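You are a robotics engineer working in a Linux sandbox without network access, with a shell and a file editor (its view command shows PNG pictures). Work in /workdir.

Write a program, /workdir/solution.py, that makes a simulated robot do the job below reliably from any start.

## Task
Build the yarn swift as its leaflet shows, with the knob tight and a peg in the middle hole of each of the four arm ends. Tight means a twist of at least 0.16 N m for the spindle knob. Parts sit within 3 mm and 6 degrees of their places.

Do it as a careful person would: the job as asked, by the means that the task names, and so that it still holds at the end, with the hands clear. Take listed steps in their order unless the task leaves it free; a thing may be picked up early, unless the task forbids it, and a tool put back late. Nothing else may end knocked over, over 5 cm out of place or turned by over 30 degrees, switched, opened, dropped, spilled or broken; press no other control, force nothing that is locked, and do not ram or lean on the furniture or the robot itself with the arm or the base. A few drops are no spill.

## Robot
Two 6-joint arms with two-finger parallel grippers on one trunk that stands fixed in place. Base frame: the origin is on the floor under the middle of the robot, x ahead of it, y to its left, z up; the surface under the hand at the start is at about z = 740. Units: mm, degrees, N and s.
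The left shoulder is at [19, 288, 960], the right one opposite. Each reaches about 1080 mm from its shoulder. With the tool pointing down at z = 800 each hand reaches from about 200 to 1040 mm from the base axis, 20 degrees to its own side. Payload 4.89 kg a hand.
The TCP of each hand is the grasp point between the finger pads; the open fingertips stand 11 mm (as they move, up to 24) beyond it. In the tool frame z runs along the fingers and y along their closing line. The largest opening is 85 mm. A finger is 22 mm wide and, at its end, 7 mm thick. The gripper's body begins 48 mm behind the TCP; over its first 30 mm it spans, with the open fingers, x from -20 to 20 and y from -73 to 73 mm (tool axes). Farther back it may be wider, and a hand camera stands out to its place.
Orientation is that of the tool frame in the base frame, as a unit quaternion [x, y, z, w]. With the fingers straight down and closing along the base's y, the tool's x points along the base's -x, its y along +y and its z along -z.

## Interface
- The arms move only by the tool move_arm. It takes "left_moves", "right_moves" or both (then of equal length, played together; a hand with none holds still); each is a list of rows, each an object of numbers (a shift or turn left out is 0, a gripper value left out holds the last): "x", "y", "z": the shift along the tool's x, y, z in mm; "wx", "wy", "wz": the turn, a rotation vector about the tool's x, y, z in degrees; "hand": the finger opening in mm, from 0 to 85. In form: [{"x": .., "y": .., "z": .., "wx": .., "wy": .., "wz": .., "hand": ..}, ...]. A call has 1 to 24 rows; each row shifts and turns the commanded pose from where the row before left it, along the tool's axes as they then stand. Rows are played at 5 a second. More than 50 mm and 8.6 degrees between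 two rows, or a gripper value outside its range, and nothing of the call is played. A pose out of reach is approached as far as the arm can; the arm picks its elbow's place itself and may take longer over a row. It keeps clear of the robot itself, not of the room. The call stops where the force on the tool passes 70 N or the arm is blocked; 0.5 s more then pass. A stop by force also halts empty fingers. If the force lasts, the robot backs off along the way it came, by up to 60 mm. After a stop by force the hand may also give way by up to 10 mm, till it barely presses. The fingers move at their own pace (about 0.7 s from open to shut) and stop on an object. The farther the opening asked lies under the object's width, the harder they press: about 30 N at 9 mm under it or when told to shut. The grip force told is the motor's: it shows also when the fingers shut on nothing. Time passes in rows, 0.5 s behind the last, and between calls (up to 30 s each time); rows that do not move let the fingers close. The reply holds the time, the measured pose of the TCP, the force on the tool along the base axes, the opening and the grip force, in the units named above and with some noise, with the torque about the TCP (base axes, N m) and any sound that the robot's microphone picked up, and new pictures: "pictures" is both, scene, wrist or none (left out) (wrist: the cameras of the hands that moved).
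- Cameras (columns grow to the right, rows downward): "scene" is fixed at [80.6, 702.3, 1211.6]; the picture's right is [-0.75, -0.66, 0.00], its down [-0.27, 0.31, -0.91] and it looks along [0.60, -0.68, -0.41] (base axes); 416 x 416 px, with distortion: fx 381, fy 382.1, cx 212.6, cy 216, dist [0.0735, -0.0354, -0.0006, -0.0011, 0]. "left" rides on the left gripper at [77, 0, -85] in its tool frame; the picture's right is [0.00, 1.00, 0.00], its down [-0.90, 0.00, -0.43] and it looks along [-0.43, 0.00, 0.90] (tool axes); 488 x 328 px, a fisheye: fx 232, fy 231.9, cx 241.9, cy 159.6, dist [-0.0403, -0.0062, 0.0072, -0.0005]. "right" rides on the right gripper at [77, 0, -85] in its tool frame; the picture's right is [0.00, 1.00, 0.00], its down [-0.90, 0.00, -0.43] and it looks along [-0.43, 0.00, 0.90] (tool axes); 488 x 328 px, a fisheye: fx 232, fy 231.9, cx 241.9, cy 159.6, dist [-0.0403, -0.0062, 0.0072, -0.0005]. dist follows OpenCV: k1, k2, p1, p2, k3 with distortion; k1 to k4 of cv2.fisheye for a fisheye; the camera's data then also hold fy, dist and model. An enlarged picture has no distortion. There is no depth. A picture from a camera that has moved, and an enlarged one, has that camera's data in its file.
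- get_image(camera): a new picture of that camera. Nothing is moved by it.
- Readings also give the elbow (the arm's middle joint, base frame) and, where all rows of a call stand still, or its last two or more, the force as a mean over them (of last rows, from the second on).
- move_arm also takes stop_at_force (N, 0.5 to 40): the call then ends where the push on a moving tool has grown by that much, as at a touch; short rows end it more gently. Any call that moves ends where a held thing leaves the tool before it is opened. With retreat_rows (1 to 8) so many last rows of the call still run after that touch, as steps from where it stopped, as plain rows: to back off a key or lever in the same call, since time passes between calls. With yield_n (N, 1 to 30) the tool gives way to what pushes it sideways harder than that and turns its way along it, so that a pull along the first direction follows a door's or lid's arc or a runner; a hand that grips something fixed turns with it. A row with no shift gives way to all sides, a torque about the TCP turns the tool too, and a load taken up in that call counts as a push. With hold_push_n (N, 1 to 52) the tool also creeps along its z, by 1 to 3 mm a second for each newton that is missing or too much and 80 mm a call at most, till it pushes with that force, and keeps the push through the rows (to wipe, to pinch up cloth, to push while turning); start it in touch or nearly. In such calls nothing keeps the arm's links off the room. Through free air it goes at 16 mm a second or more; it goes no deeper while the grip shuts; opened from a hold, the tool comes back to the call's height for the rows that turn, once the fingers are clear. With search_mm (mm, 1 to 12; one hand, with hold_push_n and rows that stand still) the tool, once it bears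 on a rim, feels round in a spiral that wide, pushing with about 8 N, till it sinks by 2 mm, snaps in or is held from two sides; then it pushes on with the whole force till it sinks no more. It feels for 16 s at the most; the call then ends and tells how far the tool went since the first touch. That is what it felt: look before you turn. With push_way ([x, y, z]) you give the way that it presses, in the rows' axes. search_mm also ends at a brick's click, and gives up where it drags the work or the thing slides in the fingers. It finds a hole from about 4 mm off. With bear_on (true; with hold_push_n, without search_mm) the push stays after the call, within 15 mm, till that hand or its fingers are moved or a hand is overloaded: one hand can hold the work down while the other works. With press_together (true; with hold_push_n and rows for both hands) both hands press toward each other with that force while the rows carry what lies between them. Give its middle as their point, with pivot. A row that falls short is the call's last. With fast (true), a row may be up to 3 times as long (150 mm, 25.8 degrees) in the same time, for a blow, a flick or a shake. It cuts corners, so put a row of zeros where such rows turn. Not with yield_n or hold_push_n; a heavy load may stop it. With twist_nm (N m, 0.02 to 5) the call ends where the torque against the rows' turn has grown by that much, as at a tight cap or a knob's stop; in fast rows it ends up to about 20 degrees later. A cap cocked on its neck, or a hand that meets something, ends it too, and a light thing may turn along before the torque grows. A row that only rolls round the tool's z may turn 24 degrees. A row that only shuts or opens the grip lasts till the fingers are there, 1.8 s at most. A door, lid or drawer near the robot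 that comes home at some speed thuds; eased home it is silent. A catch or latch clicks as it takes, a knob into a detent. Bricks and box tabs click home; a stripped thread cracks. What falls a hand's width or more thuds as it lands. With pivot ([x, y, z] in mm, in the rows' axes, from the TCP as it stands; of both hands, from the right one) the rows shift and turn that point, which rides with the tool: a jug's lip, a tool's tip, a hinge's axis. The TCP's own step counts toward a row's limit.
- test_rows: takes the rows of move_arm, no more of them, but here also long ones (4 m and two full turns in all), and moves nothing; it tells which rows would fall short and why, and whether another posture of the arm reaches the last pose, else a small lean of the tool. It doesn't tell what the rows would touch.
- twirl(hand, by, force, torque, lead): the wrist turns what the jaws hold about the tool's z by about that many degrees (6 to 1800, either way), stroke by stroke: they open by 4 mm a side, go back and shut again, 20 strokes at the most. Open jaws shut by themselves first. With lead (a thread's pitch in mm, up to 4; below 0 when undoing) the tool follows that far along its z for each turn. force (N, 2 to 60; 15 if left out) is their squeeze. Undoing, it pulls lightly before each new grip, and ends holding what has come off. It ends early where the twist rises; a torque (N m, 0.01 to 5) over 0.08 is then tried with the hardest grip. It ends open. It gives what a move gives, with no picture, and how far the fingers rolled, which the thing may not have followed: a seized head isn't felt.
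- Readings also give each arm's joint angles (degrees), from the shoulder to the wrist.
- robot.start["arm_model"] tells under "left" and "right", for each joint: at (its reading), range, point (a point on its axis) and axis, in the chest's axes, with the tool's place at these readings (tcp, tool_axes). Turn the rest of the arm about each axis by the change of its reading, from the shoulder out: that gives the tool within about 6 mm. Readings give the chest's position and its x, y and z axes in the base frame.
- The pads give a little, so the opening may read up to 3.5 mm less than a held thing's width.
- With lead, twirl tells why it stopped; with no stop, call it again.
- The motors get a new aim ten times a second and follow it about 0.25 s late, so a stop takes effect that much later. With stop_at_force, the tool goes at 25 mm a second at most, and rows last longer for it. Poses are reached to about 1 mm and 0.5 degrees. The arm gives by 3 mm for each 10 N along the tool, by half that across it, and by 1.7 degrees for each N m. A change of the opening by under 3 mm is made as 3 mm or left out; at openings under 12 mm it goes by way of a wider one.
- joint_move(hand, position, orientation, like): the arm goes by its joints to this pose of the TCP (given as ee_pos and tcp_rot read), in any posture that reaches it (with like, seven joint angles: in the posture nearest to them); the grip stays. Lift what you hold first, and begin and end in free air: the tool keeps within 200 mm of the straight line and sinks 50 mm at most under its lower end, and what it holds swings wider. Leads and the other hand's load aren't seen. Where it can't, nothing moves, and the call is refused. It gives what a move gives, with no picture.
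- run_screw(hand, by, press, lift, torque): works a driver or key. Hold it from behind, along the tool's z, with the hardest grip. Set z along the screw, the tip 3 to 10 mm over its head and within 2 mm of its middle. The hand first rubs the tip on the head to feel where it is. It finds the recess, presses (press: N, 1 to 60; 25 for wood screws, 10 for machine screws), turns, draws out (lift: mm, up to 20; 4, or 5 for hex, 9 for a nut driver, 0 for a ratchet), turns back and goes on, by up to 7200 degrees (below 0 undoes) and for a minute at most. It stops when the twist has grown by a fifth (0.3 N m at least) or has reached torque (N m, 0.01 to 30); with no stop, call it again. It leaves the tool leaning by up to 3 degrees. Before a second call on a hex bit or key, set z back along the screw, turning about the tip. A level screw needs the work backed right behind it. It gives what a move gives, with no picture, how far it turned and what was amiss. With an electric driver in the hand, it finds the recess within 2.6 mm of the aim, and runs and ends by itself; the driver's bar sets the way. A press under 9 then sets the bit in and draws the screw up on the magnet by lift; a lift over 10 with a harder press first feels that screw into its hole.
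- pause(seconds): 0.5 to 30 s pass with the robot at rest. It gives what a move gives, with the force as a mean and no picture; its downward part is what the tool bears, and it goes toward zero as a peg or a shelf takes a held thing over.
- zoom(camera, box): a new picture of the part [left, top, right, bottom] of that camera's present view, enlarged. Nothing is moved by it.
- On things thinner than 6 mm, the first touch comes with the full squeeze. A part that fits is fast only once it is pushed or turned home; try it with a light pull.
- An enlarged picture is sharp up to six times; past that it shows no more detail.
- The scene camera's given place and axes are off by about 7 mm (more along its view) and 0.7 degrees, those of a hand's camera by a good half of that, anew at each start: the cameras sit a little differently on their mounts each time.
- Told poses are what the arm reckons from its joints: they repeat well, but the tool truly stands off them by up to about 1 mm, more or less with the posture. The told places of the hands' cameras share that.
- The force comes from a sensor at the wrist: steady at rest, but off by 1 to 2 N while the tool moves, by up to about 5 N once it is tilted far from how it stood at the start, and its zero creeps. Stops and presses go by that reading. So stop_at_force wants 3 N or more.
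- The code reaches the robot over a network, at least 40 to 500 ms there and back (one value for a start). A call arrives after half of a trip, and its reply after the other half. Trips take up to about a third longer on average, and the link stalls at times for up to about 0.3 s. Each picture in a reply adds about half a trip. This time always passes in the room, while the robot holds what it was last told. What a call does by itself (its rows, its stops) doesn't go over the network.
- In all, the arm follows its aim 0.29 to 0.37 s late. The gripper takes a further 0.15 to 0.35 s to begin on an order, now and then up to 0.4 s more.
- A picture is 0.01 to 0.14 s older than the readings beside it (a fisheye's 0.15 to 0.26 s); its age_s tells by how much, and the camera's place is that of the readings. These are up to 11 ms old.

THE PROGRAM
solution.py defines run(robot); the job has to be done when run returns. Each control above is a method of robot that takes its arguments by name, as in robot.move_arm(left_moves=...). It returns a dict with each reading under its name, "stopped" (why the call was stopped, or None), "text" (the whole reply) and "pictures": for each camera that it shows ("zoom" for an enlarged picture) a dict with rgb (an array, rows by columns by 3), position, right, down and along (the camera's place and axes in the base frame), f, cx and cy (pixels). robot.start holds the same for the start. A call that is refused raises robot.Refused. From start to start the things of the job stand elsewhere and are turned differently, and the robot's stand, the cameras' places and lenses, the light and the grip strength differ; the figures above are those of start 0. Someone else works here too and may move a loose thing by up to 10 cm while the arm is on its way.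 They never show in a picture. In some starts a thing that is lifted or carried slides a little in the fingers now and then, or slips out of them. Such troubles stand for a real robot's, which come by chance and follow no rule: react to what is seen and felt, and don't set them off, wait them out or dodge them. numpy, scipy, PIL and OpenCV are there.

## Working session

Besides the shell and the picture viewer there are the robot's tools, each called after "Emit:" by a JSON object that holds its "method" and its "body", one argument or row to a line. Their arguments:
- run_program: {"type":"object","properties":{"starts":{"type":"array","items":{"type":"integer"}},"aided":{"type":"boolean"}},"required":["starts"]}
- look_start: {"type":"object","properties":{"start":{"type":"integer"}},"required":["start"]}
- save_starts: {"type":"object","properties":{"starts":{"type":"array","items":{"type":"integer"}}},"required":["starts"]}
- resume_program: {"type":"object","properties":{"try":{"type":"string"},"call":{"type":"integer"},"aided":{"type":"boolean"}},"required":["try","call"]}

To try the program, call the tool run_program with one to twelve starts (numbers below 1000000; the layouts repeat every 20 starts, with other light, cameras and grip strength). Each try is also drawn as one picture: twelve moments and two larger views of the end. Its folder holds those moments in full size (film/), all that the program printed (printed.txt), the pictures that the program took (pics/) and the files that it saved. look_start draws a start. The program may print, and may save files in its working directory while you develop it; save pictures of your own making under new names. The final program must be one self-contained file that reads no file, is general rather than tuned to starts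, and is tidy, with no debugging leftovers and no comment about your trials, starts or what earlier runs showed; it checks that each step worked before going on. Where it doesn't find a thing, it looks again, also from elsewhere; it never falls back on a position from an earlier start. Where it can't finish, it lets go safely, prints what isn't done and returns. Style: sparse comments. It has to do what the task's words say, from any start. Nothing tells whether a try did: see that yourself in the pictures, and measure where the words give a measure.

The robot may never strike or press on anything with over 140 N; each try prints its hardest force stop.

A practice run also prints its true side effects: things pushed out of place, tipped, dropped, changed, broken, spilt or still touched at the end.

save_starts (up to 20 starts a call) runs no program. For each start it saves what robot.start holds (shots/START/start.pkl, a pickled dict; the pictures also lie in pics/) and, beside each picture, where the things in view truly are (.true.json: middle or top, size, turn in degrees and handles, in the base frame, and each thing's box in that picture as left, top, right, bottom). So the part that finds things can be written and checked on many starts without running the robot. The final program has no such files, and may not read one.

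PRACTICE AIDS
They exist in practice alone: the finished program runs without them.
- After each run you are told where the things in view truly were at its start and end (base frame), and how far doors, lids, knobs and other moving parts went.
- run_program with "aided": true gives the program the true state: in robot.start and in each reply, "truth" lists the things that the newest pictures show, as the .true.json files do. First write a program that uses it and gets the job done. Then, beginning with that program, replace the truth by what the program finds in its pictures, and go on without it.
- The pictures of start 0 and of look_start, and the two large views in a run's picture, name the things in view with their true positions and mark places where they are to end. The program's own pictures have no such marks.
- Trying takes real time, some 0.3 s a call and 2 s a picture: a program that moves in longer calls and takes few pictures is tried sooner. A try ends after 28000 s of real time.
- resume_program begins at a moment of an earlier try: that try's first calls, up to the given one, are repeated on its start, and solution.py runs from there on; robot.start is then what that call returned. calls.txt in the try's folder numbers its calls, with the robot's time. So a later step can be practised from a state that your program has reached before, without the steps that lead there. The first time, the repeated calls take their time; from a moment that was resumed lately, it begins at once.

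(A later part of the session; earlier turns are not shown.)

```bash
cd /workdir && wc -l src/*.py && cat src/f_bench.py
```

```text
   89 src/a_base.py
  159 src/b_hand.py
  189 src/c_shapes.py
  111 src/d_fit.py
   70 src/e_find.py
  627 src/f_bench.py
  406 src/g_job.py
 1651 total


# ---------------------------------------------------------------- ways to handle the parts

HOVER, LIFT = 80, 34
Way = namedtuple('Way', 'cost hand thing grip goal')


def over(a, b):
    return np.maximum(a - b, 0)


def cheapest(ways):
    return min(filter(None, ways), key=lambda way: way.cost, default=None)


@cache
def grips(kind, fallen=False):
    """Tool poses to take a part at, in its own frame, and a cost for each."""
    height = {'spindle foot': 39, 'collar': 19, 'knob': 18, 'peg': 67}.get(kind)
    if fallen:
        radius = WIDTHS[kind] / 2
        ways = [(height - (3 if lean <= 90 else 7), 0, 0, sign * lean, (26 if lean == 90 else 32.5) - radius, 0)
                for lean in (35, 45, 55, 90, 125, 135, 145) for sign in (-1, 1)]
    elif height:
        yaws, leans = [0] if kind in ROUND else range(0, 180, 15), [0] if kind == 'peg' else (0, -22, 22)
        ways = [(height, yaw, 0, lean, 12, abs(lean) / 8) for lean in leans for yaw in yaws]
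    else:
        # bars are taken beside their hole
        ways = [(16 + abs(lean) / 8, 0, 24 + 0.4 * WIDTHS[kind] + more, lean, 12, more / 10 + abs(lean) / 8)
                for more, lean in ((0, 0), (18, 0), (0, -20), (20, 20))]
    poses = [level(0, 0, z, yaw) @ DOWN @ shift(-beside) @ turn(Y, lean) @ shift(z=-depth)
             for z, yaw, beside, lean, depth, _ in ways]
    return np.array(poses), np.array(ways)[:, -1]


def alike(kind, pose):
    """The poses that are the same for this part."""
    return [pose @ turn(Z, yaw) for yaw in range(0, 360, 15 if kind in ROUND and abs(pose[2, 2]) > 0.7 else 180)]


def on_side(kind):
    """A round part lying along x, about its middle."""
    return shift(z=WIDTHS[kind] / 2) @ turn(Y, 90) @ shift(z=-SHAPES[kind].high[2] / 2)


def dropped(guess):
    """How a part that was dropped may lie at this place: on its side, upside down, or with an end propped up."""
    if guess.kind == 'peg':
        ways = [level(0, 0, abs(lean) / 2, yaw) @ turn(Y, lean, 8 * Z) @ on_side('peg')
                for lean in (0, -12, 12) for yaw in (0, 180)]
    elif guess.kind in ROUND:
        ways = [turn(Z, yaw) @ on_side(guess.kind) for yaw in range(0, 360, 20)]
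        ways += [turn(Y, 180, 13 * Z)] * (guess.kind == 'knob')
    else:
        ways = [shift(z=12) @ turn(Y, lean) for lean in (-4, 4)]
    return [guess.at(guess.pose @ way) for way in ways]


def slid(load, pads):
    """How a part that is held by a round rod may have swung, sunk and spun."""
    swung = [pads @ turn(Y, lean) @ inv(pads) @ load.pose for lean in (0, -18, 18)]
    yaws = [0] if load.kind in ROUND else range(-84, 90, 14)
    return [load.at(pose @ level(0, 0, -sunk, yaw)) for pose, sunk, yaw in product(swung, (0, 18, 36), yaws)]


def awkward(tools, fingers):
    """Whether the hand would touch the mat at these poses, or lie too flat."""
    lowest = (tools[..., 2, :3] @ fingers.T).min(-1) + tools[..., 2, 3]
    return (lowest < MAT_Z + 1) | (tools[..., 2, 2] > -0.5)


def footprint(kind):
    x, y, _ = SHAPES[kind].high
    if kind in ROUND:
        return ring(12) * x + 8 * Z
    return lattice(np.linspace(-x, x, int(x / 7)), (-y, y)).reshape(-1, 3) + 8 * Z


def room(kind, poses, stage):
    """For a part lying at these poses in the swift's frame: its gap, and its hand's, to the swift's first parts."""
    zones = [rod(62, -99, 99)]
    for earlier in ORDER[:stage]:
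        x, y, _ = np.abs(apply(SEATS[earlier], SHAPES[earlier].high))
        zones.append(block(-x, x, -y, y, -99, 99))
    built = [Thing('zone', shift(), Shape(zones))]
    fingers = apply(grips(kind)[0][0], lattice(np.linspace(-20, 20, 3), np.linspace(-66, 66, 7)).reshape(-1, 3))
    yaws = range(0, 180, 30) if kind in ROUND else (0, 180)
    for_hand = [clearance(apply(turn(Z, yaw), fingers), poses, built) for yaw in yaws]
    return np.minimum(clearance(footprint(kind), poses, built), np.max(for_hand, 0))


# ---------------------------------------------------------------- what lies where

class Bench:
    """Keeps track of the things, and moves the hands between them."""

    def __init__(self, robot):
        self.robot = robot
        self.hands = [Hand(robot, 'left'), Hand(robot, 'right')]
        self.mat = self.base = None
        self.loose, self.built, self.filled, self.stuck = [], [], [], []
        self.spin, self.tight = 0.0, False

    def hole(self, end):
        """The mouth of the middle hole in one of the arm ends 0 to 3; the even ones are the pale arm's."""
        return self.base @ turn(Z, self.spin + 90 * end) @ shift(145, 0, 64)

    def stand_places(self):
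        return [self.part('stand').pose @ shift(x, y, 16 - TENON) for x, y in product((-30, 30), repeat=2)]

    def seat(self, kind):
        return self.base @ turn(Z, self.spin if 'arm' in kind else 0) @ SEATS[kind]

    def peg_in(self, end):
        return Thing('peg', self.hole(end) @ shift(z=-TENON))

    def empty(self):
        return [end for end in range(4) if end not in self.filled]

    def swift(self):
        return [Thing(kind, self.seat(kind)) for kind in self.built] + [self.peg_in(end) for end in self.filled]

    def part(self, kind):
        return next((thing for thing in self.loose if thing.kind == kind), None)

    def take_off(self, part):
        self.loose = [thing for thing in self.loose if thing.kind != part.kind or norm(thing.place - part.place) > 25]

    def things(self, but=None):
        rest = copy(self)
        if but:
            rest.take_off(but)
        return rest.loose + self.swift() + [Thing('behind', self.mat)]

    def all_but(self, word):
        return [thing for thing in self.things() if word not in thing.kind]

    def loads(self):
        return [hand.load for hand in self.hands if hand.held]

    def fixtures(self):
        return [thing for thing in self.things() if thing.kind not in SEATS]

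    def nearest(self, place):
        return min(self.hands, key=lambda hand: norm(hand.pose[:3, 3] - place))

    def routes(self, start, goal):
        """Lists of stops between two poses, the most direct first."""
        yield [start, goal]
        low, high = sorted((start[2, 3], goal[2, 3]))
        for height in [*np.arange(high, 1120, 15), *np.arange(high - 30, low, -30)]:
            up, over = (shift(z=height - T[2, 3]) @ T for T in (start, goal))
            way = over[:3, 3] - up[:3, 3]
            for bend in ([], [shift(*way) @ up], [shift(*-way) @ over]):
                yield [start] * int(height < start[2, 3]) + [up, *bend, over] + [goal] * int(height < goal[2, 3])

    def route(self, hand, goal, opening=None):
        """A low way to a pose that is clear of everything: its margin, and its stops or None."""
        points = gripper(round(max(hand.width, opening or 0))).surface
        points = np.r_[points, hand.held.surface] if hand.held else points
        best, route = 3, None
        for stops in self.routes(hand.aim, goal):
            poses = stops[:1] + [T for a, b in zip(stops, stops[1:]) for T in hand.line(a, b, 12)]
            merit = min(12, REACH + 17 - hand.posture(poses)[0].max())
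            if merit > best + 0.5 and (merit := min(merit, clearance(points, poses, self.things()).min())) > best + 0.5:
                best, route = merit, stops
            if best > 11.5:
                break
        return best, route

    def travel(self, hand, goal, opening=None):
        if opening and opening < hand.width - 8:
            hand.grip(opening)
        margin, route = self.route(hand, goal, opening)
        if route is None:
            raise Trouble(f'no clear way for the {hand.side} hand')
        note('travel', hand.side, margin, route[0][2, 3], len(route)) if margin < 11.5 else None  #dev
        stops = [b for a, b in zip([hand.aim, *route], route) if not np.allclose(a, b) and not np.allclose(b, goal)]
        hand.move(*stops, goal, step=22 if hand.held else 45, opening=opening, settle=2)

    def rest(self, hand):
        goal = self.mat @ level(-150, 430 * hand.sign, 270) @ DOWN
        if norm((hand.pose - goal)[:3, 3]) > 30:
            self.travel(hand, goal)

    def give_way_to(self, hand):
        self.rest(self.hands[1 - self.hands.index(hand)])


class Lookout(Bench):
    """Finds and measures the things."""

    def find_mat(self):
        views = [View(picture) for picture in self.robot.start['pictures'].values()]
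        for spread in (200, 320, None):
            found = next(candidates('mat', views, shift(680, 0, MAT_Z), (450, 800), np.arange(-15, 16, 1.5), 6), None)
            note('mat', found and (say(found[0].pose), found[1]))  #dev
            if found and found[1] > 0.28:
                self.mat = found[0].pose
                return
            if spread is None:
                raise Trouble('the mat with the parts was not found')
            for hand in self.hands:
                hand.move(level(620, spread * hand.sign, 1100) @ DOWN, settle=2)
            views = [hand.look() for hand in self.hands]

    def survey(self, wanted):
        """Finds the wanted things anew, and looks from other places for what is missing."""
        missing, known = list(wanted), self.loose
        self.loose = [thing for thing in known if thing.kind not in wanted]
        for x, y, z, yaw in ((-40, 210, 300, 0), (40, 170, 260, 0), (-50, 300, 230, -25), (-20, 150, 280, 40)):
            for hand in self.hands:
                lookout = self.mat @ level(x, y * hand.sign, z, yaw * hand.sign) @ DOWN
                self.travel(hand, lookout, None if hand.held else 85)
            views = [hand.look() for hand in self.hands]
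            if 'stand' in missing:
                found = next(candidates('mat', views, self.mat, (230, 470), np.arange(-2, 2.1, 0.5)), None)
                self.mat = found[0].pose if found else self.mat
            missing = [kind for kind in missing if not self.find(kind, views)]
            if not missing:
                return
        self.loose += [thing for thing in known if thing.kind in missing]
        raise Trouble('not found: ' + ', '.join(missing))

    def find(self, kind, views):
        if kind == 'swift':
            return self.find_swift(views)
        if kind == 'peg':
            return self.find_pegs(views)
        due = self.built and ORDER[:len(self.built) + 1] == [*self.built, kind]
        if due and self.find_on_spindle(self.nearest(self.base[:3, 3]), kind):
            return True
        thing = self.spot(kind, views, self.things())
        self.loose += [thing] * bool(thing)
        return bool(thing)

    def guesses(self, kind, views, others, height):
        """The likeliest places for a thing at this height: as first seen, as fitted, and the nearest hand."""
        taken = [thing for thing in others if height == 0 and thing.place[2] < MAT_Z + 5]
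        found = candidates(kind, views, self.mat @ shift(z=height), (225, 465), np.arange(0, 180, 3))
        free = [(score - 0.15 * (np.abs(apply(inv(self.mat), guess.place)[:2]) > (170, 410)).any(), guess)
                for guess, score in islice(found, 40) if all(thing.gap(guess.place + 5 * Z) > 8 for thing in taken)]
        ranked = []
        for score, guess in nlargest(12 if kind in ROUND else 3, free, itemgetter(0)):
            eye = min(views, key=lambda view: norm(view.eye - guess.place))
            trial = dropped(guess)[0] if kind == 'peg' else guess
            thing, share = recognise([trial], eye, (10, 10, 0, 0, 0, 3), others)
            ranked.append((score + share * (1 if kind in ROUND else 0.3), guess, thing, self.hands[views.index(eye)]))
        return [entry[1:] for entry in nlargest(3, ranked, itemgetter(0))]

    def spot(self, kind, views, others, height=0):
        """Searches the mat for a thing, and confirms it in an enlarged picture. A dropped part may lie on another."""
        best, merit = None, 0.55
        adrift = kind == 'peg' or (kind in WIDTHS and kind not in self.built and self.base is not None)
        heights = (0, 17) if adrift else (height,)
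        for guess, thing, hand in (entry for z in heights for entry in self.guesses(kind, views, others, z)):
            view = hand.zoom(thing.surface)
            thing, share = recognise([thing], view, thing.play(4, 0 if hand.calibrated else 9), others)
            if adrift and (share < 0.8 or kind == 'peg'):
                trials = dropped(guess)
                awry, better = recognise(trials, view, trials[0].play(12), others)
                note('awry', kind, say(awry.pose), better, off(awry))  #dev
                if better > max(share + 0.1, 0.72) or kind == 'peg':
                    thing, share = awry, better
            note('spot', kind, hand.side, say(thing.pose), share, off(thing))  #dev
            if share > merit and 'foot' in kind:
                # only the spindle tells the two feet apart
                share *= self.sees(hand, Thing('spindle', thing.pose), others) == (kind == 'spindle foot')
            if share > merit:
                best, merit = thing, share
            if merit > (0.8 if adrift else 0.55):
                break
        return best

    def sees(self, hand, thing, others, tip=0, least=0.42):
        """Whether a slender thing stands at about this pose."""
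        share = recognise([thing], hand.zoom(thing.surface), (2 + tip, 2 + tip, 2 * tip, tip, tip, 0), others)[1]
        note('sees', thing.kind, share)  #dev
        return share > least

    def find_on_spindle(self, hand, kind):
        """Looks for the next part on the spindle. Seated, it counts as built; caught higher up, as loose."""
        seat, others = self.seat(kind), self.things()
        views, fits = self.close_ups(hand, Thing(kind, seat)), []
        spread = 1.5, 1.5, 9, 1.5, 1.5, 0 if kind in ROUND else 5
        # the first arm turns freely and may have swung
        for yaw in sorted(range(-88, 90, 8), key=abs) if kind == 'pale arm' else [0]:
            heights = 4, max(60 - SEATS[kind][2, 3], 8)
            fits += [fit(Thing(kind, seat @ level(0, 0, z, yaw)), views, spread, others) for z in heights]
            found, share = best_of(fits)
            if share > 0.75:
                break
        note('on spindle', kind, say(inv(seat) @ found.pose), share, off(found))  #dev
        if share < 0.5:
            return False
        if found.place[2] > seat[2, 3] + (12 if kind == 'knob' else 4):
            self.loose.append(found)
            return True
        self.built.append(kind)
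        self.spin += yaw_of(inv(seat) @ found.pose) * ('arm' in kind)
        return True

    def find_pegs(self, views):
        """Pegs stand in their stand or in the arms, unless one has fallen."""
        def missing():
            return 4 - sum(thing.kind == 'peg' for thing in self.things() + self.loads())

        if not self.part('stand'):
            return False
< truncated lines 320-363 >
... if thing.kind in ROUND else (140, 36))]

    def look_twice(self, hand, goal, thing, middle=0):
        """Goes to a pose by way of one beside it, where the load hides less, with close-ups from both."""
        sides = [goal @ shift(y=y) for y in (-45, 45)]
        beside = max(sides, key=lambda T: self.route(hand, T)[0] - norm((T - hand.aim)[:3, 3]) / 200)
        views = []
        for stop in (beside, goal):
            self.travel(hand, stop)
            views += self.close_ups(hand, thing, middle)
        return views

    def inspect(self, thing, views, spread, others, least=0.5):
        """Measures a thing where it is expected."""
        found, share = fit(thing, views, spread, others)
        note('see', thing.kind, say(inv(thing.pose) @ found.pose), share, off(found))  #dev
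        if share < least:
            raise Trouble(f'the {thing.kind} is not where it should be')
        return found

    def top(self):
        return self.arms() or self.feet()

    def locate(self, views, play=4):
        """Measures where the swift stands and how its arms are turned."""
        if arms := self.arms():
            tip = 3 if self.filled else 1
            self.follow_arm(arms, self.inspect(arms, views, (5, 5, 1, tip, tip, play), self.all_but('arm')))
        spread = (0.3, 0.3, 1, 0, 0, play) if arms else (6, 6, 0.5, 0, 0, play)
        found = self.inspect(self.feet(), views, spread, self.all_but('foot'), 0.3 if arms else 0.5)
        self.spin = wrap(self.spin - wrap(yaw_of(found.pose) - yaw_of(self.base))) if arms else 0.0
        self.base = level(*found.place[:2], MAT_Z, yaw_of(found.pose))

    def follow_arm(self, expected, found):
        self.spin = wrap(self.spin + wrap(yaw_of(found.pose) - yaw_of(expected.pose)))
        self.base = shift(*(found.place - expected.place)[:2]) @ self.base

    def measure_load(self, hand):
        """Measures how the held part sits between the fingers. Mostly it can only have sunk or swung."""
        load = hand.load
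        views = self.close_ups(hand, load)
        for view in views:
            view.blinds = view.blinds[:1]
        pads = level(*apply(hand.pose, 12 * Z), np.degrees(np.arctan2(hand.pose[0, 1], -hand.pose[1, 1])))
        sink, swings = (14, (0.7, 5)) if load.kind == 'peg' else (5, (5,))
        found, share = best_of(fit(load, views, (0, 1, sink, 0.7, swing, 0.7), [], pads) for swing in swings)
        note('load', load.kind, say(inv(load.pose) @ found.pose), share, off(found))  #dev
        if share < 0.65:
            again, better = fit(load, views, (10, 1, 15, 1, 20, 3), [], pads)
            if max(share, better) < 0.45 and load.kind in ('spindle foot', 'peg'):
                again, _ = best_of(fit(trial, views, (4, 1, 11, 1, 11, 8), [], pads) for trial in slid(load, pads))
                again, better = fit(again, views, (4, 1, 5, 2, 6, 3), [], pads)
            note('load again', say(inv(load.pose) @ again.pose), better, off(again))  #dev
            if better > share + 0.12:
                found, share = again, better
        if share > 0.4:
            hand.held = found.at(inv(hand.pose) @ found.pose)
        return share > 0.4

    def calibrate(self, hand):
        arm = self.part('pale arm')
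        arm = arm.at(level(*arm.place[:2], MAT_Z, yaw_of(arm.pose)))
        end = np.sign(arm.pose[1, 0]) * hand.sign
        holes = np.array([(end * x, 0, 16) for x in ARM_HOLES[-3:]], float)
        self.give_way_to(hand)
        views = []
        for yaw, back in ((-90, (70, 40, 162)), (0, (70, -40, 162)), (90, (70, 40, 162)),
                          (90, (30, 0, 75)), (0, (30, 0, 75)), (-90, (30, 0, 75))):
            self.travel(hand, level(*apply(arm.pose, holes[1]), yaw) @ DOWN @ shift(*-np.array(back)))
            views.append(hand.zoom(apply(arm.pose, holes), 20))
        mount = calibrate_mount(views, arm, holes)
        if mount is None:
            raise Trouble(f'the {hand.side} camera could not be calibrated')
        hand.mount, hand.calibrated = mount, True


class Planner(Lookout):
    """Chooses places, hands and grips."""

    def __init__(self, robot):
        super().__init__(robot)
        self.random, self.variety = np.random.default_rng(0), 0

    def places(self, xs, ys, yaws=(0,)):
        """Poses on a grid on the mat."""
        shifts = np.array([shift(x, y) for x, y in product(xs, ys)])
        return (self.mat @ shifts[:, None] @ [turn(Z, yaw) for yaw in yaws]).reshape(-1, 4, 4)

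    def at(self, base):
        """How things would stand with the swift there."""
        trial = copy(self)
        trial.base = base
        return trial

    def choose(self, thing, goals, others):
        """The cheapest way to move a part to one of the goals, or None. After setbacks other ways get a chance."""
        starts, (poses, costs) = alike(thing.kind, thing.pose), grips(thing.kind, thing.fallen)
        ends, count = np.array([*starts, *goals])[:, None] @ poses, len(starts)
        fingers = gripper(WIDTHS[thing.kind] + 14).surface
        gaps = clearance(fingers, ends, others)
        barred = (gaps < 2.5) | awkward(ends, fingers)
        ways = []
        for hand in self.hands:
            stretch, roll = hand.posture(shift(z=HOVER) @ ends)
            cost = over(12, gaps)**2 / 12 + over(stretch, 750) / 40 + (roll / 150)**2
            cost += self.random.random(cost.shape) * self.variety
            cost[barred | (stretch > REACH) | (np.abs(roll) > ROLL)] = np.inf
            cost = costs + (cost + stretch / 800)[:count, None] + cost[count:]
            cost += np.abs(roll[:count, None] - roll[count:]) / 300
            start, goal, grip = np.unravel_index(cost.argmin(), cost.shape)
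            if cost.min() < np.inf:
                ways.append(Way(cost.min(), hand, thing.at(starts[start]), poses[grip], goals[goal]))
        return cheapest(ways)

    def spare_spots(self, thing):
        """Free places, the best first, where a part is out of the way and can be fetched again."""
        kind, others = thing.kind, self.things(but=thing)
        if kind == 'peg':
            yield from (T for T in self.stand_places() if all(norm(other.place - T[:3, 3]) > 15 for other in others))
            return
        poses = self.places(range(-156, 157, 6), range(-390, 391, 15), [0] if kind in ROUND else range(0, 180, 15))
        extent = np.abs(inv(self.mat) @ poses)[:, :2] @ [*SHAPES[kind].high, 1]
        poses = poses[(extent < ((155, 395) if kind in ROUND else (162, 428))).all(1)]
        gaps = clearance(footprint(kind), poses, others)
        poses, gaps = poses[gaps > 7], gaps[gaps > 7]
        if kind in ORDER[1:]:
            gaps = np.minimum(gaps, room(kind, inv(self.base) @ poses, ORDER.index(kind)))
        stretch = np.min([hand.posture(poses @ shift(z=110) @ DOWN)[0] for hand in self.hands], 0)
        cost = norm(poses[:, :3, 3] - thing.place) / 150 + over(24, gaps) / 4 + over(stretch, 700) / 30
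        for i in [i for i in np.argsort(cost) if gaps[i] > 7][:60:4]:
            if self.choose(thing.at(poses[i]), alike(kind, self.seat(kind)), self.fixtures()):
                yield poses[i]

    def open_spots(self, thing):
        """Places with room all round for a small part, the nearest first."""
        spots = self.places(range(-120, 121, 30), range(-330, 331, 30))
        spots = spots[clearance(ring(12) * 45 + 8 * Z, spots, self.things(but=thing)) > 25]
        return sorted(spots, key=lambda T: norm(T[:3, 3] - thing.place))

    def way_to_spare_spot(self, thing):
        for spot in self.spare_spots(thing):
            if not np.allclose(np.abs(inv(spot) @ thing.pose)[:2], np.eye(4)[:2], atol=[0.1, 0.1, 0.5, 12]):
                if way := self.choose(thing, alike(thing.kind, spot), self.things(but=thing)):
                    return way
        return None

    def way_aside(self, thing):
        """The way to a spare spot. A fallen part that cannot be stood up at once is first laid out in the open."""
        way, others = self.way_to_spare_spot(thing), self.things(but=thing)
        if way or not thing.fallen:
            return way
        for spot, yaw in product(self.open_spots(thing)[:15:3], range(0, 360, 45)):
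            way = self.choose(thing, [spot @ turn(Z, yaw) @ on_side(thing.kind)], others)
            if way and self.after(way).way_to_spare_spot(thing.at(way.goal)):
                return way
        return None

    def after(self, way):
        """How things would stand after this move."""
        trial = copy(self)
        trial.take_off(way.thing)
        if norm((way.goal - self.base)[:2, 3]) < 1:
            trial.built = [*self.built, way.thing.kind]
        else:
            trial.loose.append(way.thing.at(way.goal))
        return trial

    def next_move(self):
        """The way to move the next part of the leaflet, or else one that has to make way or to be stood up."""
        thing, *later = (self.part(kind) for kind in ORDER[len(self.built):])
        for other in later:
            if other.fallen or room(other.kind, [inv(self.base) @ other.pose], len(self.built) + 1)[0] < 5:
                return self.way_aside(other)
        goals, others = alike(thing.kind, self.seat(thing.kind)), self.things(but=thing)
        if not thing.fallen and (way := self.choose(thing, goals, others)):
            return way
        for other in later:
            if not thing.fallen and self.choose(thing, goals, [t for t in others if t is not other]):
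                return self.way_aside(other)
        return self.way_aside(thing)

    def rehearse(self, limit=80):
        """What it would cost to build the rest of the swift where it stands."""
        trial, total = self, 0 if self.arm_gaps([self.base])[0] > 10 else np.inf
        while len(trial.built) < len(ORDER) and total < limit:
            way = trial.next_move()
            if way is None:
                return np.inf
            trial, total = trial.after(way), total + way.cost + 2
        return total if total < limit else np.inf

    def arm_gaps(self, sites):
        arms = np.concatenate([apply(SEATS[kind], footprint(kind)) for kind in ('pale arm', 'dark arm')])
        return clearance(arms, sites, self.fixtures())

    def turning_gaps(self, sites):
        return clearance(ring(120) * 201 + 45 * Z, sites, self.fixtures())

    def turns_freely(self):
        return self.turning_gaps([self.base])[0] > 6

    def choose_site(self):
        """Where to set the spindle foot down: clear of the fixtures, within reach, and few parts have to make way."""
        sites = self.places(range(-30, 91, 5), range(-150, 251, 10), range(0, 180, 5))
        feet = np.abs(apply(inv(self.mat), sites[:, None, :3, 3] + 130 * ring(4) @ sites[:, :3, :3].transpose(0, 2, 1)))
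        gaps = self.arm_gaps(sites)
        good = (gaps > 12) & (feet[..., 0].max(1) < 160)
        sites, cost = sites[good], over(25, gaps[good]) / 15
        for stage, kind in enumerate(ORDER):
            if stage:
                gaps = room(kind, inv(sites) @ self.part(kind).pose, stage)
                cost += np.where(gaps < 8, 5, over(25, gaps) / 12)
            stretch = np.min([np.maximum(hand.posture(sites @ shift(z=120) @ DOWN)[0],
                                         hand.posture(shift(*self.part(kind).place + 90 * Z) @ DOWN)[0] - 25)
                              for hand in self.hands], 0)
            cost += over(stretch, 740) / 50
        best, site = 50 + 20 * self.variety, None
        for attempt in range(30):
            i = cost.argmin()
            total = self.at(sites[i]).rehearse(best - cost[i]) + cost[i]
            if total < best:
                best, site = total, sites[i]
            if site is not None and attempt >= 5:
                break
            cost[np.abs(sites - sites[i])[:, :2].reshape(-1, 8) @ [100, 0, 0, 1, 100, 0, 0, 1] < 45] = np.inf
        if site is None:
            raise Trouble('no room for the swift on the mat')
        note('site', say(inv(self.mat) @ site), best)  #dev
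        return site

    def turning_site(self, hand):
        """The nearest place where the arms turn all round, and where this hand and the pegs' hand reach."""
        poses = self.places(range(-30, 60, 5), range(-200, 201, 5))
        hubs, gaps = poses[:, :3, 3], self.turning_gaps(poses)
        other = min(self.hands, key=lambda hand: hand.posture(self.part('stand').pose @ DOWN)[0])
        arc = [turn(Z, angle * -other.sign) @ shift(145, 0, 155) @ DOWN for angle in range(135, 300, 20)]
        stretch = other.posture(poses[:, None] @ arc)[0].max(1)
        stretch = np.maximum(stretch, hand.posture(poses @ shift(z=130) @ DOWN)[0])
        cost = over(28, gaps) / 8 + over(stretch, 720) / 30 + norm(hubs - self.base[:3, 3]) / 200
        cost[(gaps < 12) | (stretch > REACH)] = np.inf
        if cost.min() == np.inf:
            raise Trouble('no room for the arms to turn')
        note('turning site', apply(inv(self.mat), hubs[cost.argmin()]), gaps[cost.argmin()], stretch[cost.argmin()])  #dev
        return hubs[cost.argmin()]

    def way_to_room(self, good):
        """The shortest clear way to drag the swift to a place that passes this test."""
        body = apply(inv(self.base), np.concatenate([thing.surface for thing in self.swift()]))
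        others = [*self.loose, Thing('behind', self.mat)]
        least = min(5, clearance(body, [self.base], others)[0] - 0.5)
        for way in sorted((self.places(range(-30, 46, 25), range(-200, 251, 25)) - self.base)[:, :3, 3], key=norm):
            path = [shift(*way * k) @ self.base for k in np.linspace(0, 1, int(norm(way) / 8) + 2)]
            if norm(way) > 20 and clearance(body, path, others).min() > least and good(self.at(path[-1])):
                return way
        raise Trouble('no room to go on, wherever the swift stands')

    def peg_ways(self, spin):
        """For each empty arm end, with the arms turned so, the best way to bring a peg there."""
        trial = copy(self)
        trial.spin, ways = spin, []
        for end in self.empty():
            goals = [trial.hole(end) @ level(0, 0, -TENON, yaw) for yaw in (0, 180)]
            pegs = [thing for thing in self.loose if thing.kind == 'peg' and thing.upright]
            ways.append(cheapest(trial.choose(peg, goals, trial.things(but=peg)) for peg in pegs))
        return list(filter(None, ways))

    def next_peg(self):
        """The way to move the next peg, or None, and the arms' angle for it: over the feet, or the swift would tip."""
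        way = cheapest(self.way_aside(thing) for thing in self.loose if thing.fallen)
        if way or (abs(wrap(self.spin, 90)) < 10 and (way := cheapest(self.peg_ways(self.spin)))):
            return way, self.spin
        ways = {spin: self.peg_ways(spin) for spin in (0, 180, 90, -90) if abs(wrap(spin - self.spin)) > 9}
        spin = max(ways, key=lambda spin: len(ways[spin]) - spin % 180 / 200 - abs(wrap(spin - self.spin)) / 900)
        return cheapest(ways[spin]), spin
```

```bash
cd /workdir && for s in 163 166; do echo == $s; cat runs/060_start$s/printed.txt; wc -l runs/060_start$s/calls.txt; ls runs/060_start$s; ls runs/060_start$s/pics | wc -l; done
```

```text
== 163
Mishap: the spindle foot has slid too far in the fingers
Mishap: not found: stand, peg
Mishap: not found: stand, peg
Mishap: not found: peg
Mishap: not found: stand, peg
Mishap: not found: stand, peg
Mishap: not found: stand, peg
Not done: the spindle foot is not fitted; the cross foot is not fitted; the collar is not fitted; the pale arm is not fitted; the dark arm is not fitted; the knob is not fitted; the knob is not tight; 4 of the arm ends have no peg
314 runs/060_start163/calls.txt
calls.txt
film
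film.png
pics
printed.txt
solution.py
446
== 166
Mishap: the spindle foot is not where it should be
Mishap: not found: collar
Mishap: not found: collar
Mishap: not found: collar
Mishap: not found: collar
Mishap: not found: collar
Not done: the cross foot is not fitted; the collar is not fitted; the pale arm is not fitted; the dark arm is not fitted; the knob is not fitted; the knob is not tight; 4 of the arm ends have no peg
395 runs/060_start166/calls.txt
calls.txt
film
film.png
pics
printed.txt
solution.py
604
```

```bash
cd /workdir && sed -n 314,366p src/f_bench.py && cat src/e_find.py src/d_fit.py
```

```text
            if missing() and self.sees(hand, Thing('peg', pose), self.things()):
                self.loose.append(Thing('peg', pose))
        for end in self.empty() if 'knob' in self.built else ():
            if missing() and self.sees(self.nearest(self.hole(end)[:3, 3]), self.peg_in(end), self.things(), 3, 0.6):
                self.filled.append(end)
        while missing() and (peg := self.spot('peg', views, self.things())):
            self.loose.append(peg)
        return not missing()

    def find_swift(self, views):
        feet, arms = self.feet(), self.arms()
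        others = self.loose + [Thing('behind', self.mat)]
        found = top = self.spot((arms or feet).kind, views, others, 48 if arms else 0)
        if not top:
            return False
        if arms:
            view = self.nearest(top.place).zoom(apply(shift(*top.place), ring(8) * 130 - 40 * Z))
            tries = [feet.at(level(*top.place[:2], MAT_Z, yaw)) for yaw in range(0, 90, 6)]
            found, share = best_of(fit(thing, [view], (2, 2, 0, 0, 0, 4), [top, *others]) for thing in tries)
            note('feet', say(found.pose), share, off(found))  #dev
            if share < 0.35:
                return False
        change = wrap(yaw_of(found.pose) - yaw_of(self.base), 90 if feet.kind == 'feet' else 180)
        self.base = level(*top.place[:2], MAT_Z, yaw_of(self.base) + change)
        if arms:
            change = wrap(yaw_of(top.pose) - yaw_of(self.arms().pose), 90 if arms.kind == 'arms' else 180)
            self.spin = wrap(self.spin + change)
        return True

    def feet(self):
        return Thing('feet' if 'cross foot' in self.built else 'spindle foot', self.base)

    def arms(self):
        if 'dark arm' in self.built:
            return Thing('arms', self.seat('dark arm'))
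        return Thing('pale arm', self.seat('pale arm')) if 'pale arm' in self.built else None

    def close_ups(self, hand, thing, middle=0):
        """An enlarged picture of a thing, and of a long one's middle as well."""
        points, out = thing.surface, norm(thing.shape.surface[:, :2] - [middle, 0])
        return [hand.zoom(points[out < radius]) for radius in ((140,) if thing.kind in ROUND else (140, 36))]

    def look_twice(self, hand, goal, thing, middle=0):
        """Goes to a pose by way of one beside it, where the load hides less, with close-ups from both."""
        sides = [goal @ shift(y=y) for y in (-45, 45)]
        beside = max(sides, key=lambda T: self.route(hand, T)[0] - norm((T - hand.aim)[:3, 3]) / 200)
        views = []
        for stop in (beside, goal):
            self.travel(hand, stop)
            views += self.close_ups(hand, thing, middle)
        return views

    def inspect(self, thing, views, spread, others, least=0.5):


# ---------------------------------------------------------------- finding things

PALE, DARK, WHITE, BLACK = (-0.35, 1.35, -1), (1, -1.6, 0.6), (0.3, 0.3, 0.3), (0, 0, -1)
BLUE, BROWN = (-1, 0, 1), (1, 0, -1)

# colour against the surroundings, length, width, heights of the near and of the far outline
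LOOKS = {
    'mat': (BLUE, 340, 820, 0, 0), 'stand': (PALE, 100, 100, 0, 16), 'pale arm': (PALE, 400, 30, 0, 16),
    'dark arm': (DARK, 400, 30, 0, 16), 'spindle foot': (PALE, 260, 40, 0, 18), 'cross foot': (PALE, 260, 40, 0, 18),
    'collar': (WHITE, 32, 32, 25, 30), 'knob': (BLACK, 34, 34, 10, 21), 'peg': (BROWN, 104, 15, 8, 11),
}
LOOKS['feet'], LOOKS['arms'] = LOOKS['spindle foot'], LOOKS['dark arm']


def candidates(kind, views, frame, half, yaws, cell=3.0):
    """Poses on the mat, the likeliest first, where the colour changes all round the thing's outline."""
    colour, length, width, *heights = LOOKS[kind]
    grid = apply(frame, lattice(*(np.arange(-h, h, cell) for h in half)))
    layers, weights = [], 1e-12
    for view, (sign, height) in product(views, zip((1, -1), heights)):
        uv = view.project(grid + height * Z)
        slope = np.stack(np.gradient(gaussian_filter(np.log(view.sample(uv) + 6) @ colour, 1.2)), -1)
        weight = view.shows(uv) / norm(grid - view.eye)**2
        facing = sign * (view.eye - grid) @ frame[:3, :2]
        layers.append((np.float32(slope * (weight / (norm(slope) + 0.03))[..., None]), np.float32(facing)))
        weights = weights + weight / 2
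    if kind in ('collar', 'knob'):
        sides, yaws = [(n, [n * length / 2]) for n in ring(24)], [0]
    else:
        along = np.linspace(-0.9, 0.9, 12)[:, None]
        sides = [(n, (n + np.cross(Z, n) * along) * [length / 2, width / 2, 0]) for n in ring(4)]
    pad, (rows, columns) = int(max(length, width) / cell), grid.shape[:2]
    scores = []
    for R in (turn(Z, yaw) for yaw in yaws):
        marks = []
        for outward, rim in sides:
            outward = np.float32(apply(R, outward)[:2])
            inward = -sum((slope @ outward) * (facing @ outward > 0) for slope, facing in layers) / weights
            inward, cells = np.pad(np.float32(inward), pad), np.rint(apply(R, rim) / cell).astype(int) + pad
            marks.append(sum(inward[i:i + rows, j:j + columns] for i, j, _ in cells) / len(rim))
        marks = np.reshape(marks, (4, -1, rows, columns)).mean(1)
        scores.append(0.7 * marks.mean(0) + 0.3 * marks.min(0))
    best, way = np.max(scores, 0), np.argmax(scores, 0)
    while best.max() > 0.15:
        spot = np.unravel_index(best.argmax(), best.shape)
        yield Thing(kind, level(*grid[spot], yaw_of(frame) + yaws[way[spot]])), best[spot]
        best[norm(grid - grid[spot]) < 25] = 0


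def calibrate_mount(views, arm, holes):
    """The error of a camera's mount, from pictures of an arm's holes taken all round. None if they disagree."""
    sights = []
    for view in views:
        seen, _ = fit(arm, [view], (12, 12, 6, 0, 0, 2))
        for hole in holes:
            rim, share = fit(Thing('hole', seen.pose @ shift(*hole)), [view], (1, 1, 8, 0, 0, 0))
            if share > 0.6:
                sights.append((view, hole, view.project(rim.place), norm(rim.place - view.eye) / view.picture['f']))
    if len(sights) < 2.3 * len(views):
        return None

    def misses(guess):
        pose = arm.pose @ level(*guess[6:8], 0, guess[8])
        seen = [(view.correct(guess[:6]).project(apply(pose, hole)) - uv) * size for view, hole, uv, size in sights]
        return np.concatenate([*seen, guess[:6] * [0.02, 0.02, 0.02, 0.15, 0.15, 0.15]])
    best = least_squares(misses, np.zeros(9), loss='soft_l1', f_scale=0.1)
    note('mount', best.x, len(sights), best.fun.std())  #dev
    return best.x[:6] if np.percentile(np.abs(best.fun), 90) < 0.4 else None


# ---------------------------------------------------------------- fitting a shape to pictures

SCAN = 48


def hidden(view, points, things):
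    rays = unit(view.eye - points)[:, None] * np.r_[1.5:20:1.5, 20:260:5][:, None]
    ahead = norm(rays) < norm(view.eye - points)[:, None] - 35
    covered = np.zeros(len(points), bool)
    for thing in things:
        covered |= ((thing.gap(points[:, None] + rays) < -0.15) & ahead).any(1)
    return covered


def in_sight(view, thing, others):
    """The share of a thing that is in the picture and not behind something."""
    return (view.shows(view.project(thing.surface)) & ~hidden(view, thing.surface, [*others, *view.blinds])).mean()


def edge_responses(view, thing, others, spread, axes):
    """For each visible piece of edge: the contrast across it, and how it moves in the picture with the pose."""
    points = apply(thing.pose, thing.shape.outline(apply(inv(thing.pose), view.eye)))
    uv = view.project(points)
    inside = view.shows(uv).all(1) & (norm(uv[:, 4] - uv[:, 0]) > 1)
    inside[inside] = ~hidden(view, points[inside, 2], [thing, *others, *view.blinds])
    middles, uv = points[inside, 2], uv[inside]
    if not len(uv):
        return np.zeros((0, 2 * SCAN + 1)), np.zeros((0, 6)), np.zeros(0)
    across = unit(np.gradient(uv, axis=1))[..., ::-1] * [1, -1]
    nudged = [view.project(apply(axes @ nudge(0.1 * d) @ inv(axes), middles)) for d in np.eye(6)]
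    motion = ((nudged - uv[:, 2]) * across[:, 2]).sum(2).T / 0.1
    step = max(0.25, np.percentile(np.abs(motion) @ spread, 90) / SCAN)
    offsets = np.arange(-SCAN, SCAN + 1) * step
    scan = uv[:, :, None] + across[:, :, None] * offsets[:, None]
    colours = view.sample(scan).mean(1)
    blur = max(0.9 / step, 0.8)
    slope = gaussian_filter1d(colours, blur, axis=1, order=1) - gaussian_filter1d(colours, 4 * blur, axis=1, order=1)
    brightness = gaussian_filter1d(colours.mean(2), 6 * blur, axis=1) + 12
    scale = view.picture['f'] / norm(middles - view.eye)
    return norm(slope) * blur / brightness, motion / step, step / scale


def rough_step(response, motion, spread):
    """The change of pose, within the spread, that lays most edges on contrast."""
    random = np.random.default_rng(0)
    tries = random.uniform(-1, 1, (6000, 6)) * spread
    for scale in (0.08, 0.04, 0.015, 0.005):
        merit = gaussian_filter1d(response**2 / (response**2 + 0.08**2), 0.6 + 25 * scale, axis=1)
        index = np.clip(np.rint(tries @ motion.T).astype(int) + SCAN, 0, 2 * SCAN)
        score = merit[np.arange(len(merit)), index].mean(1) - 0.004 * ((tries / (spread + 1e-9))**2).sum(1)
        best = tries[np.argsort(-score)[:100]]
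        tries = best.repeat(30, 0) + random.normal(0, scale, (3000, 6)) * spread
        tries = np.where(random.random(tries.shape) < 0.08, random.uniform(-1, 1, tries.shape) * spread, tries)
    return best[0]


def fine_step(response, motion, pitch, spread, moved):
    """Least squares on the nearest contrast peaks. Also tells which pieces of edge were found."""
    offsets = np.arange(-SCAN, SCAN + 1)
    peaks = (response >= np.roll(response, 1, 1)) & (response > np.roll(response, -1, 1)) & (np.abs(offsets) < 20)
    index = np.argmax(peaks * np.sqrt(response) / (1 + (offsets / 8)**2), 1)
    a, b, c = (response[np.arange(len(index)), index + k] for k in (-1, 0, 1))
    found = offsets[index] + np.clip((a - c) / (2 * (a - 2 * b + c) - 1e-12), -1, 1)
    trust = b**2 / (b**2 + 0.04**2)
    change = np.zeros(6)
    for width in (6, 4, 3, 2):
        weighted = motion.T * trust / (1 + ((found - motion @ change) / width)**2)**2 / 9
        stiffness = 4 / (spread + 1e-6)**2
        change = np.linalg.solve(weighted @ motion + np.diag(stiffness), weighted @ found - stiffness * moved)
    close = np.abs(found - motion @ change) < np.maximum(4.5, 0.45 / pitch)
    return change, close & (b > np.maximum(0.018, 2.5 * np.median(response, 1)))


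def share_found(matched, motion):
    """The share of the edges that was found. They must not all run the same way."""
    ways = unit(motion[:, :2])
    weakest = eigvalsh(ways[matched].T @ ways[matched], ways.T @ ways + np.eye(2))[0]
    return min(matched.mean(), weakest + 0.1)


def fit(thing, views, spread, others=(), axes=None):
    """The thing moved so that its edges match the pictures, and the share of its edges found there.

    spread: how far it may be off, along and about the axes (its own, unless others are given).
    """
    spread, moved = np.array(spread, float), np.zeros(6)
    start, axes = thing.pose, thing.axes if axes is None else axes
    for reach in (1, 0.25, 0, 0):
        parts = [edge_responses(view, thing, others, spread * reach, axes @ nudge(moved)) for view in views]
        response, motion, pitch = (np.concatenate(p) for p in zip(*parts))
        if len(response) < 7:
            return thing.at(start), 0.0
        if reach:
            change = rough_step(response, motion, spread * reach)
        else:
            change, matched = fine_step(response, motion, pitch, spread, moved)
        moved += change
        thing = thing.at(axes @ nudge(moved) @ inv(axes) @ start)
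    return thing, share_found(matched, motion) if thing.shape.high[0] > 12 else matched.mean()


def best_of(fits):
    return max(fits, key=itemgetter(1))


def recognise(trials, view, spread, others):
    """The best fit of these. One that is mostly out of sight proves little."""
    fits = [fit(trial, [view], spread, others) for trial in trials]
    return best_of((thing, share * min(1, 2.5 * in_sight(view, thing, others))) for thing, share in fits)
```

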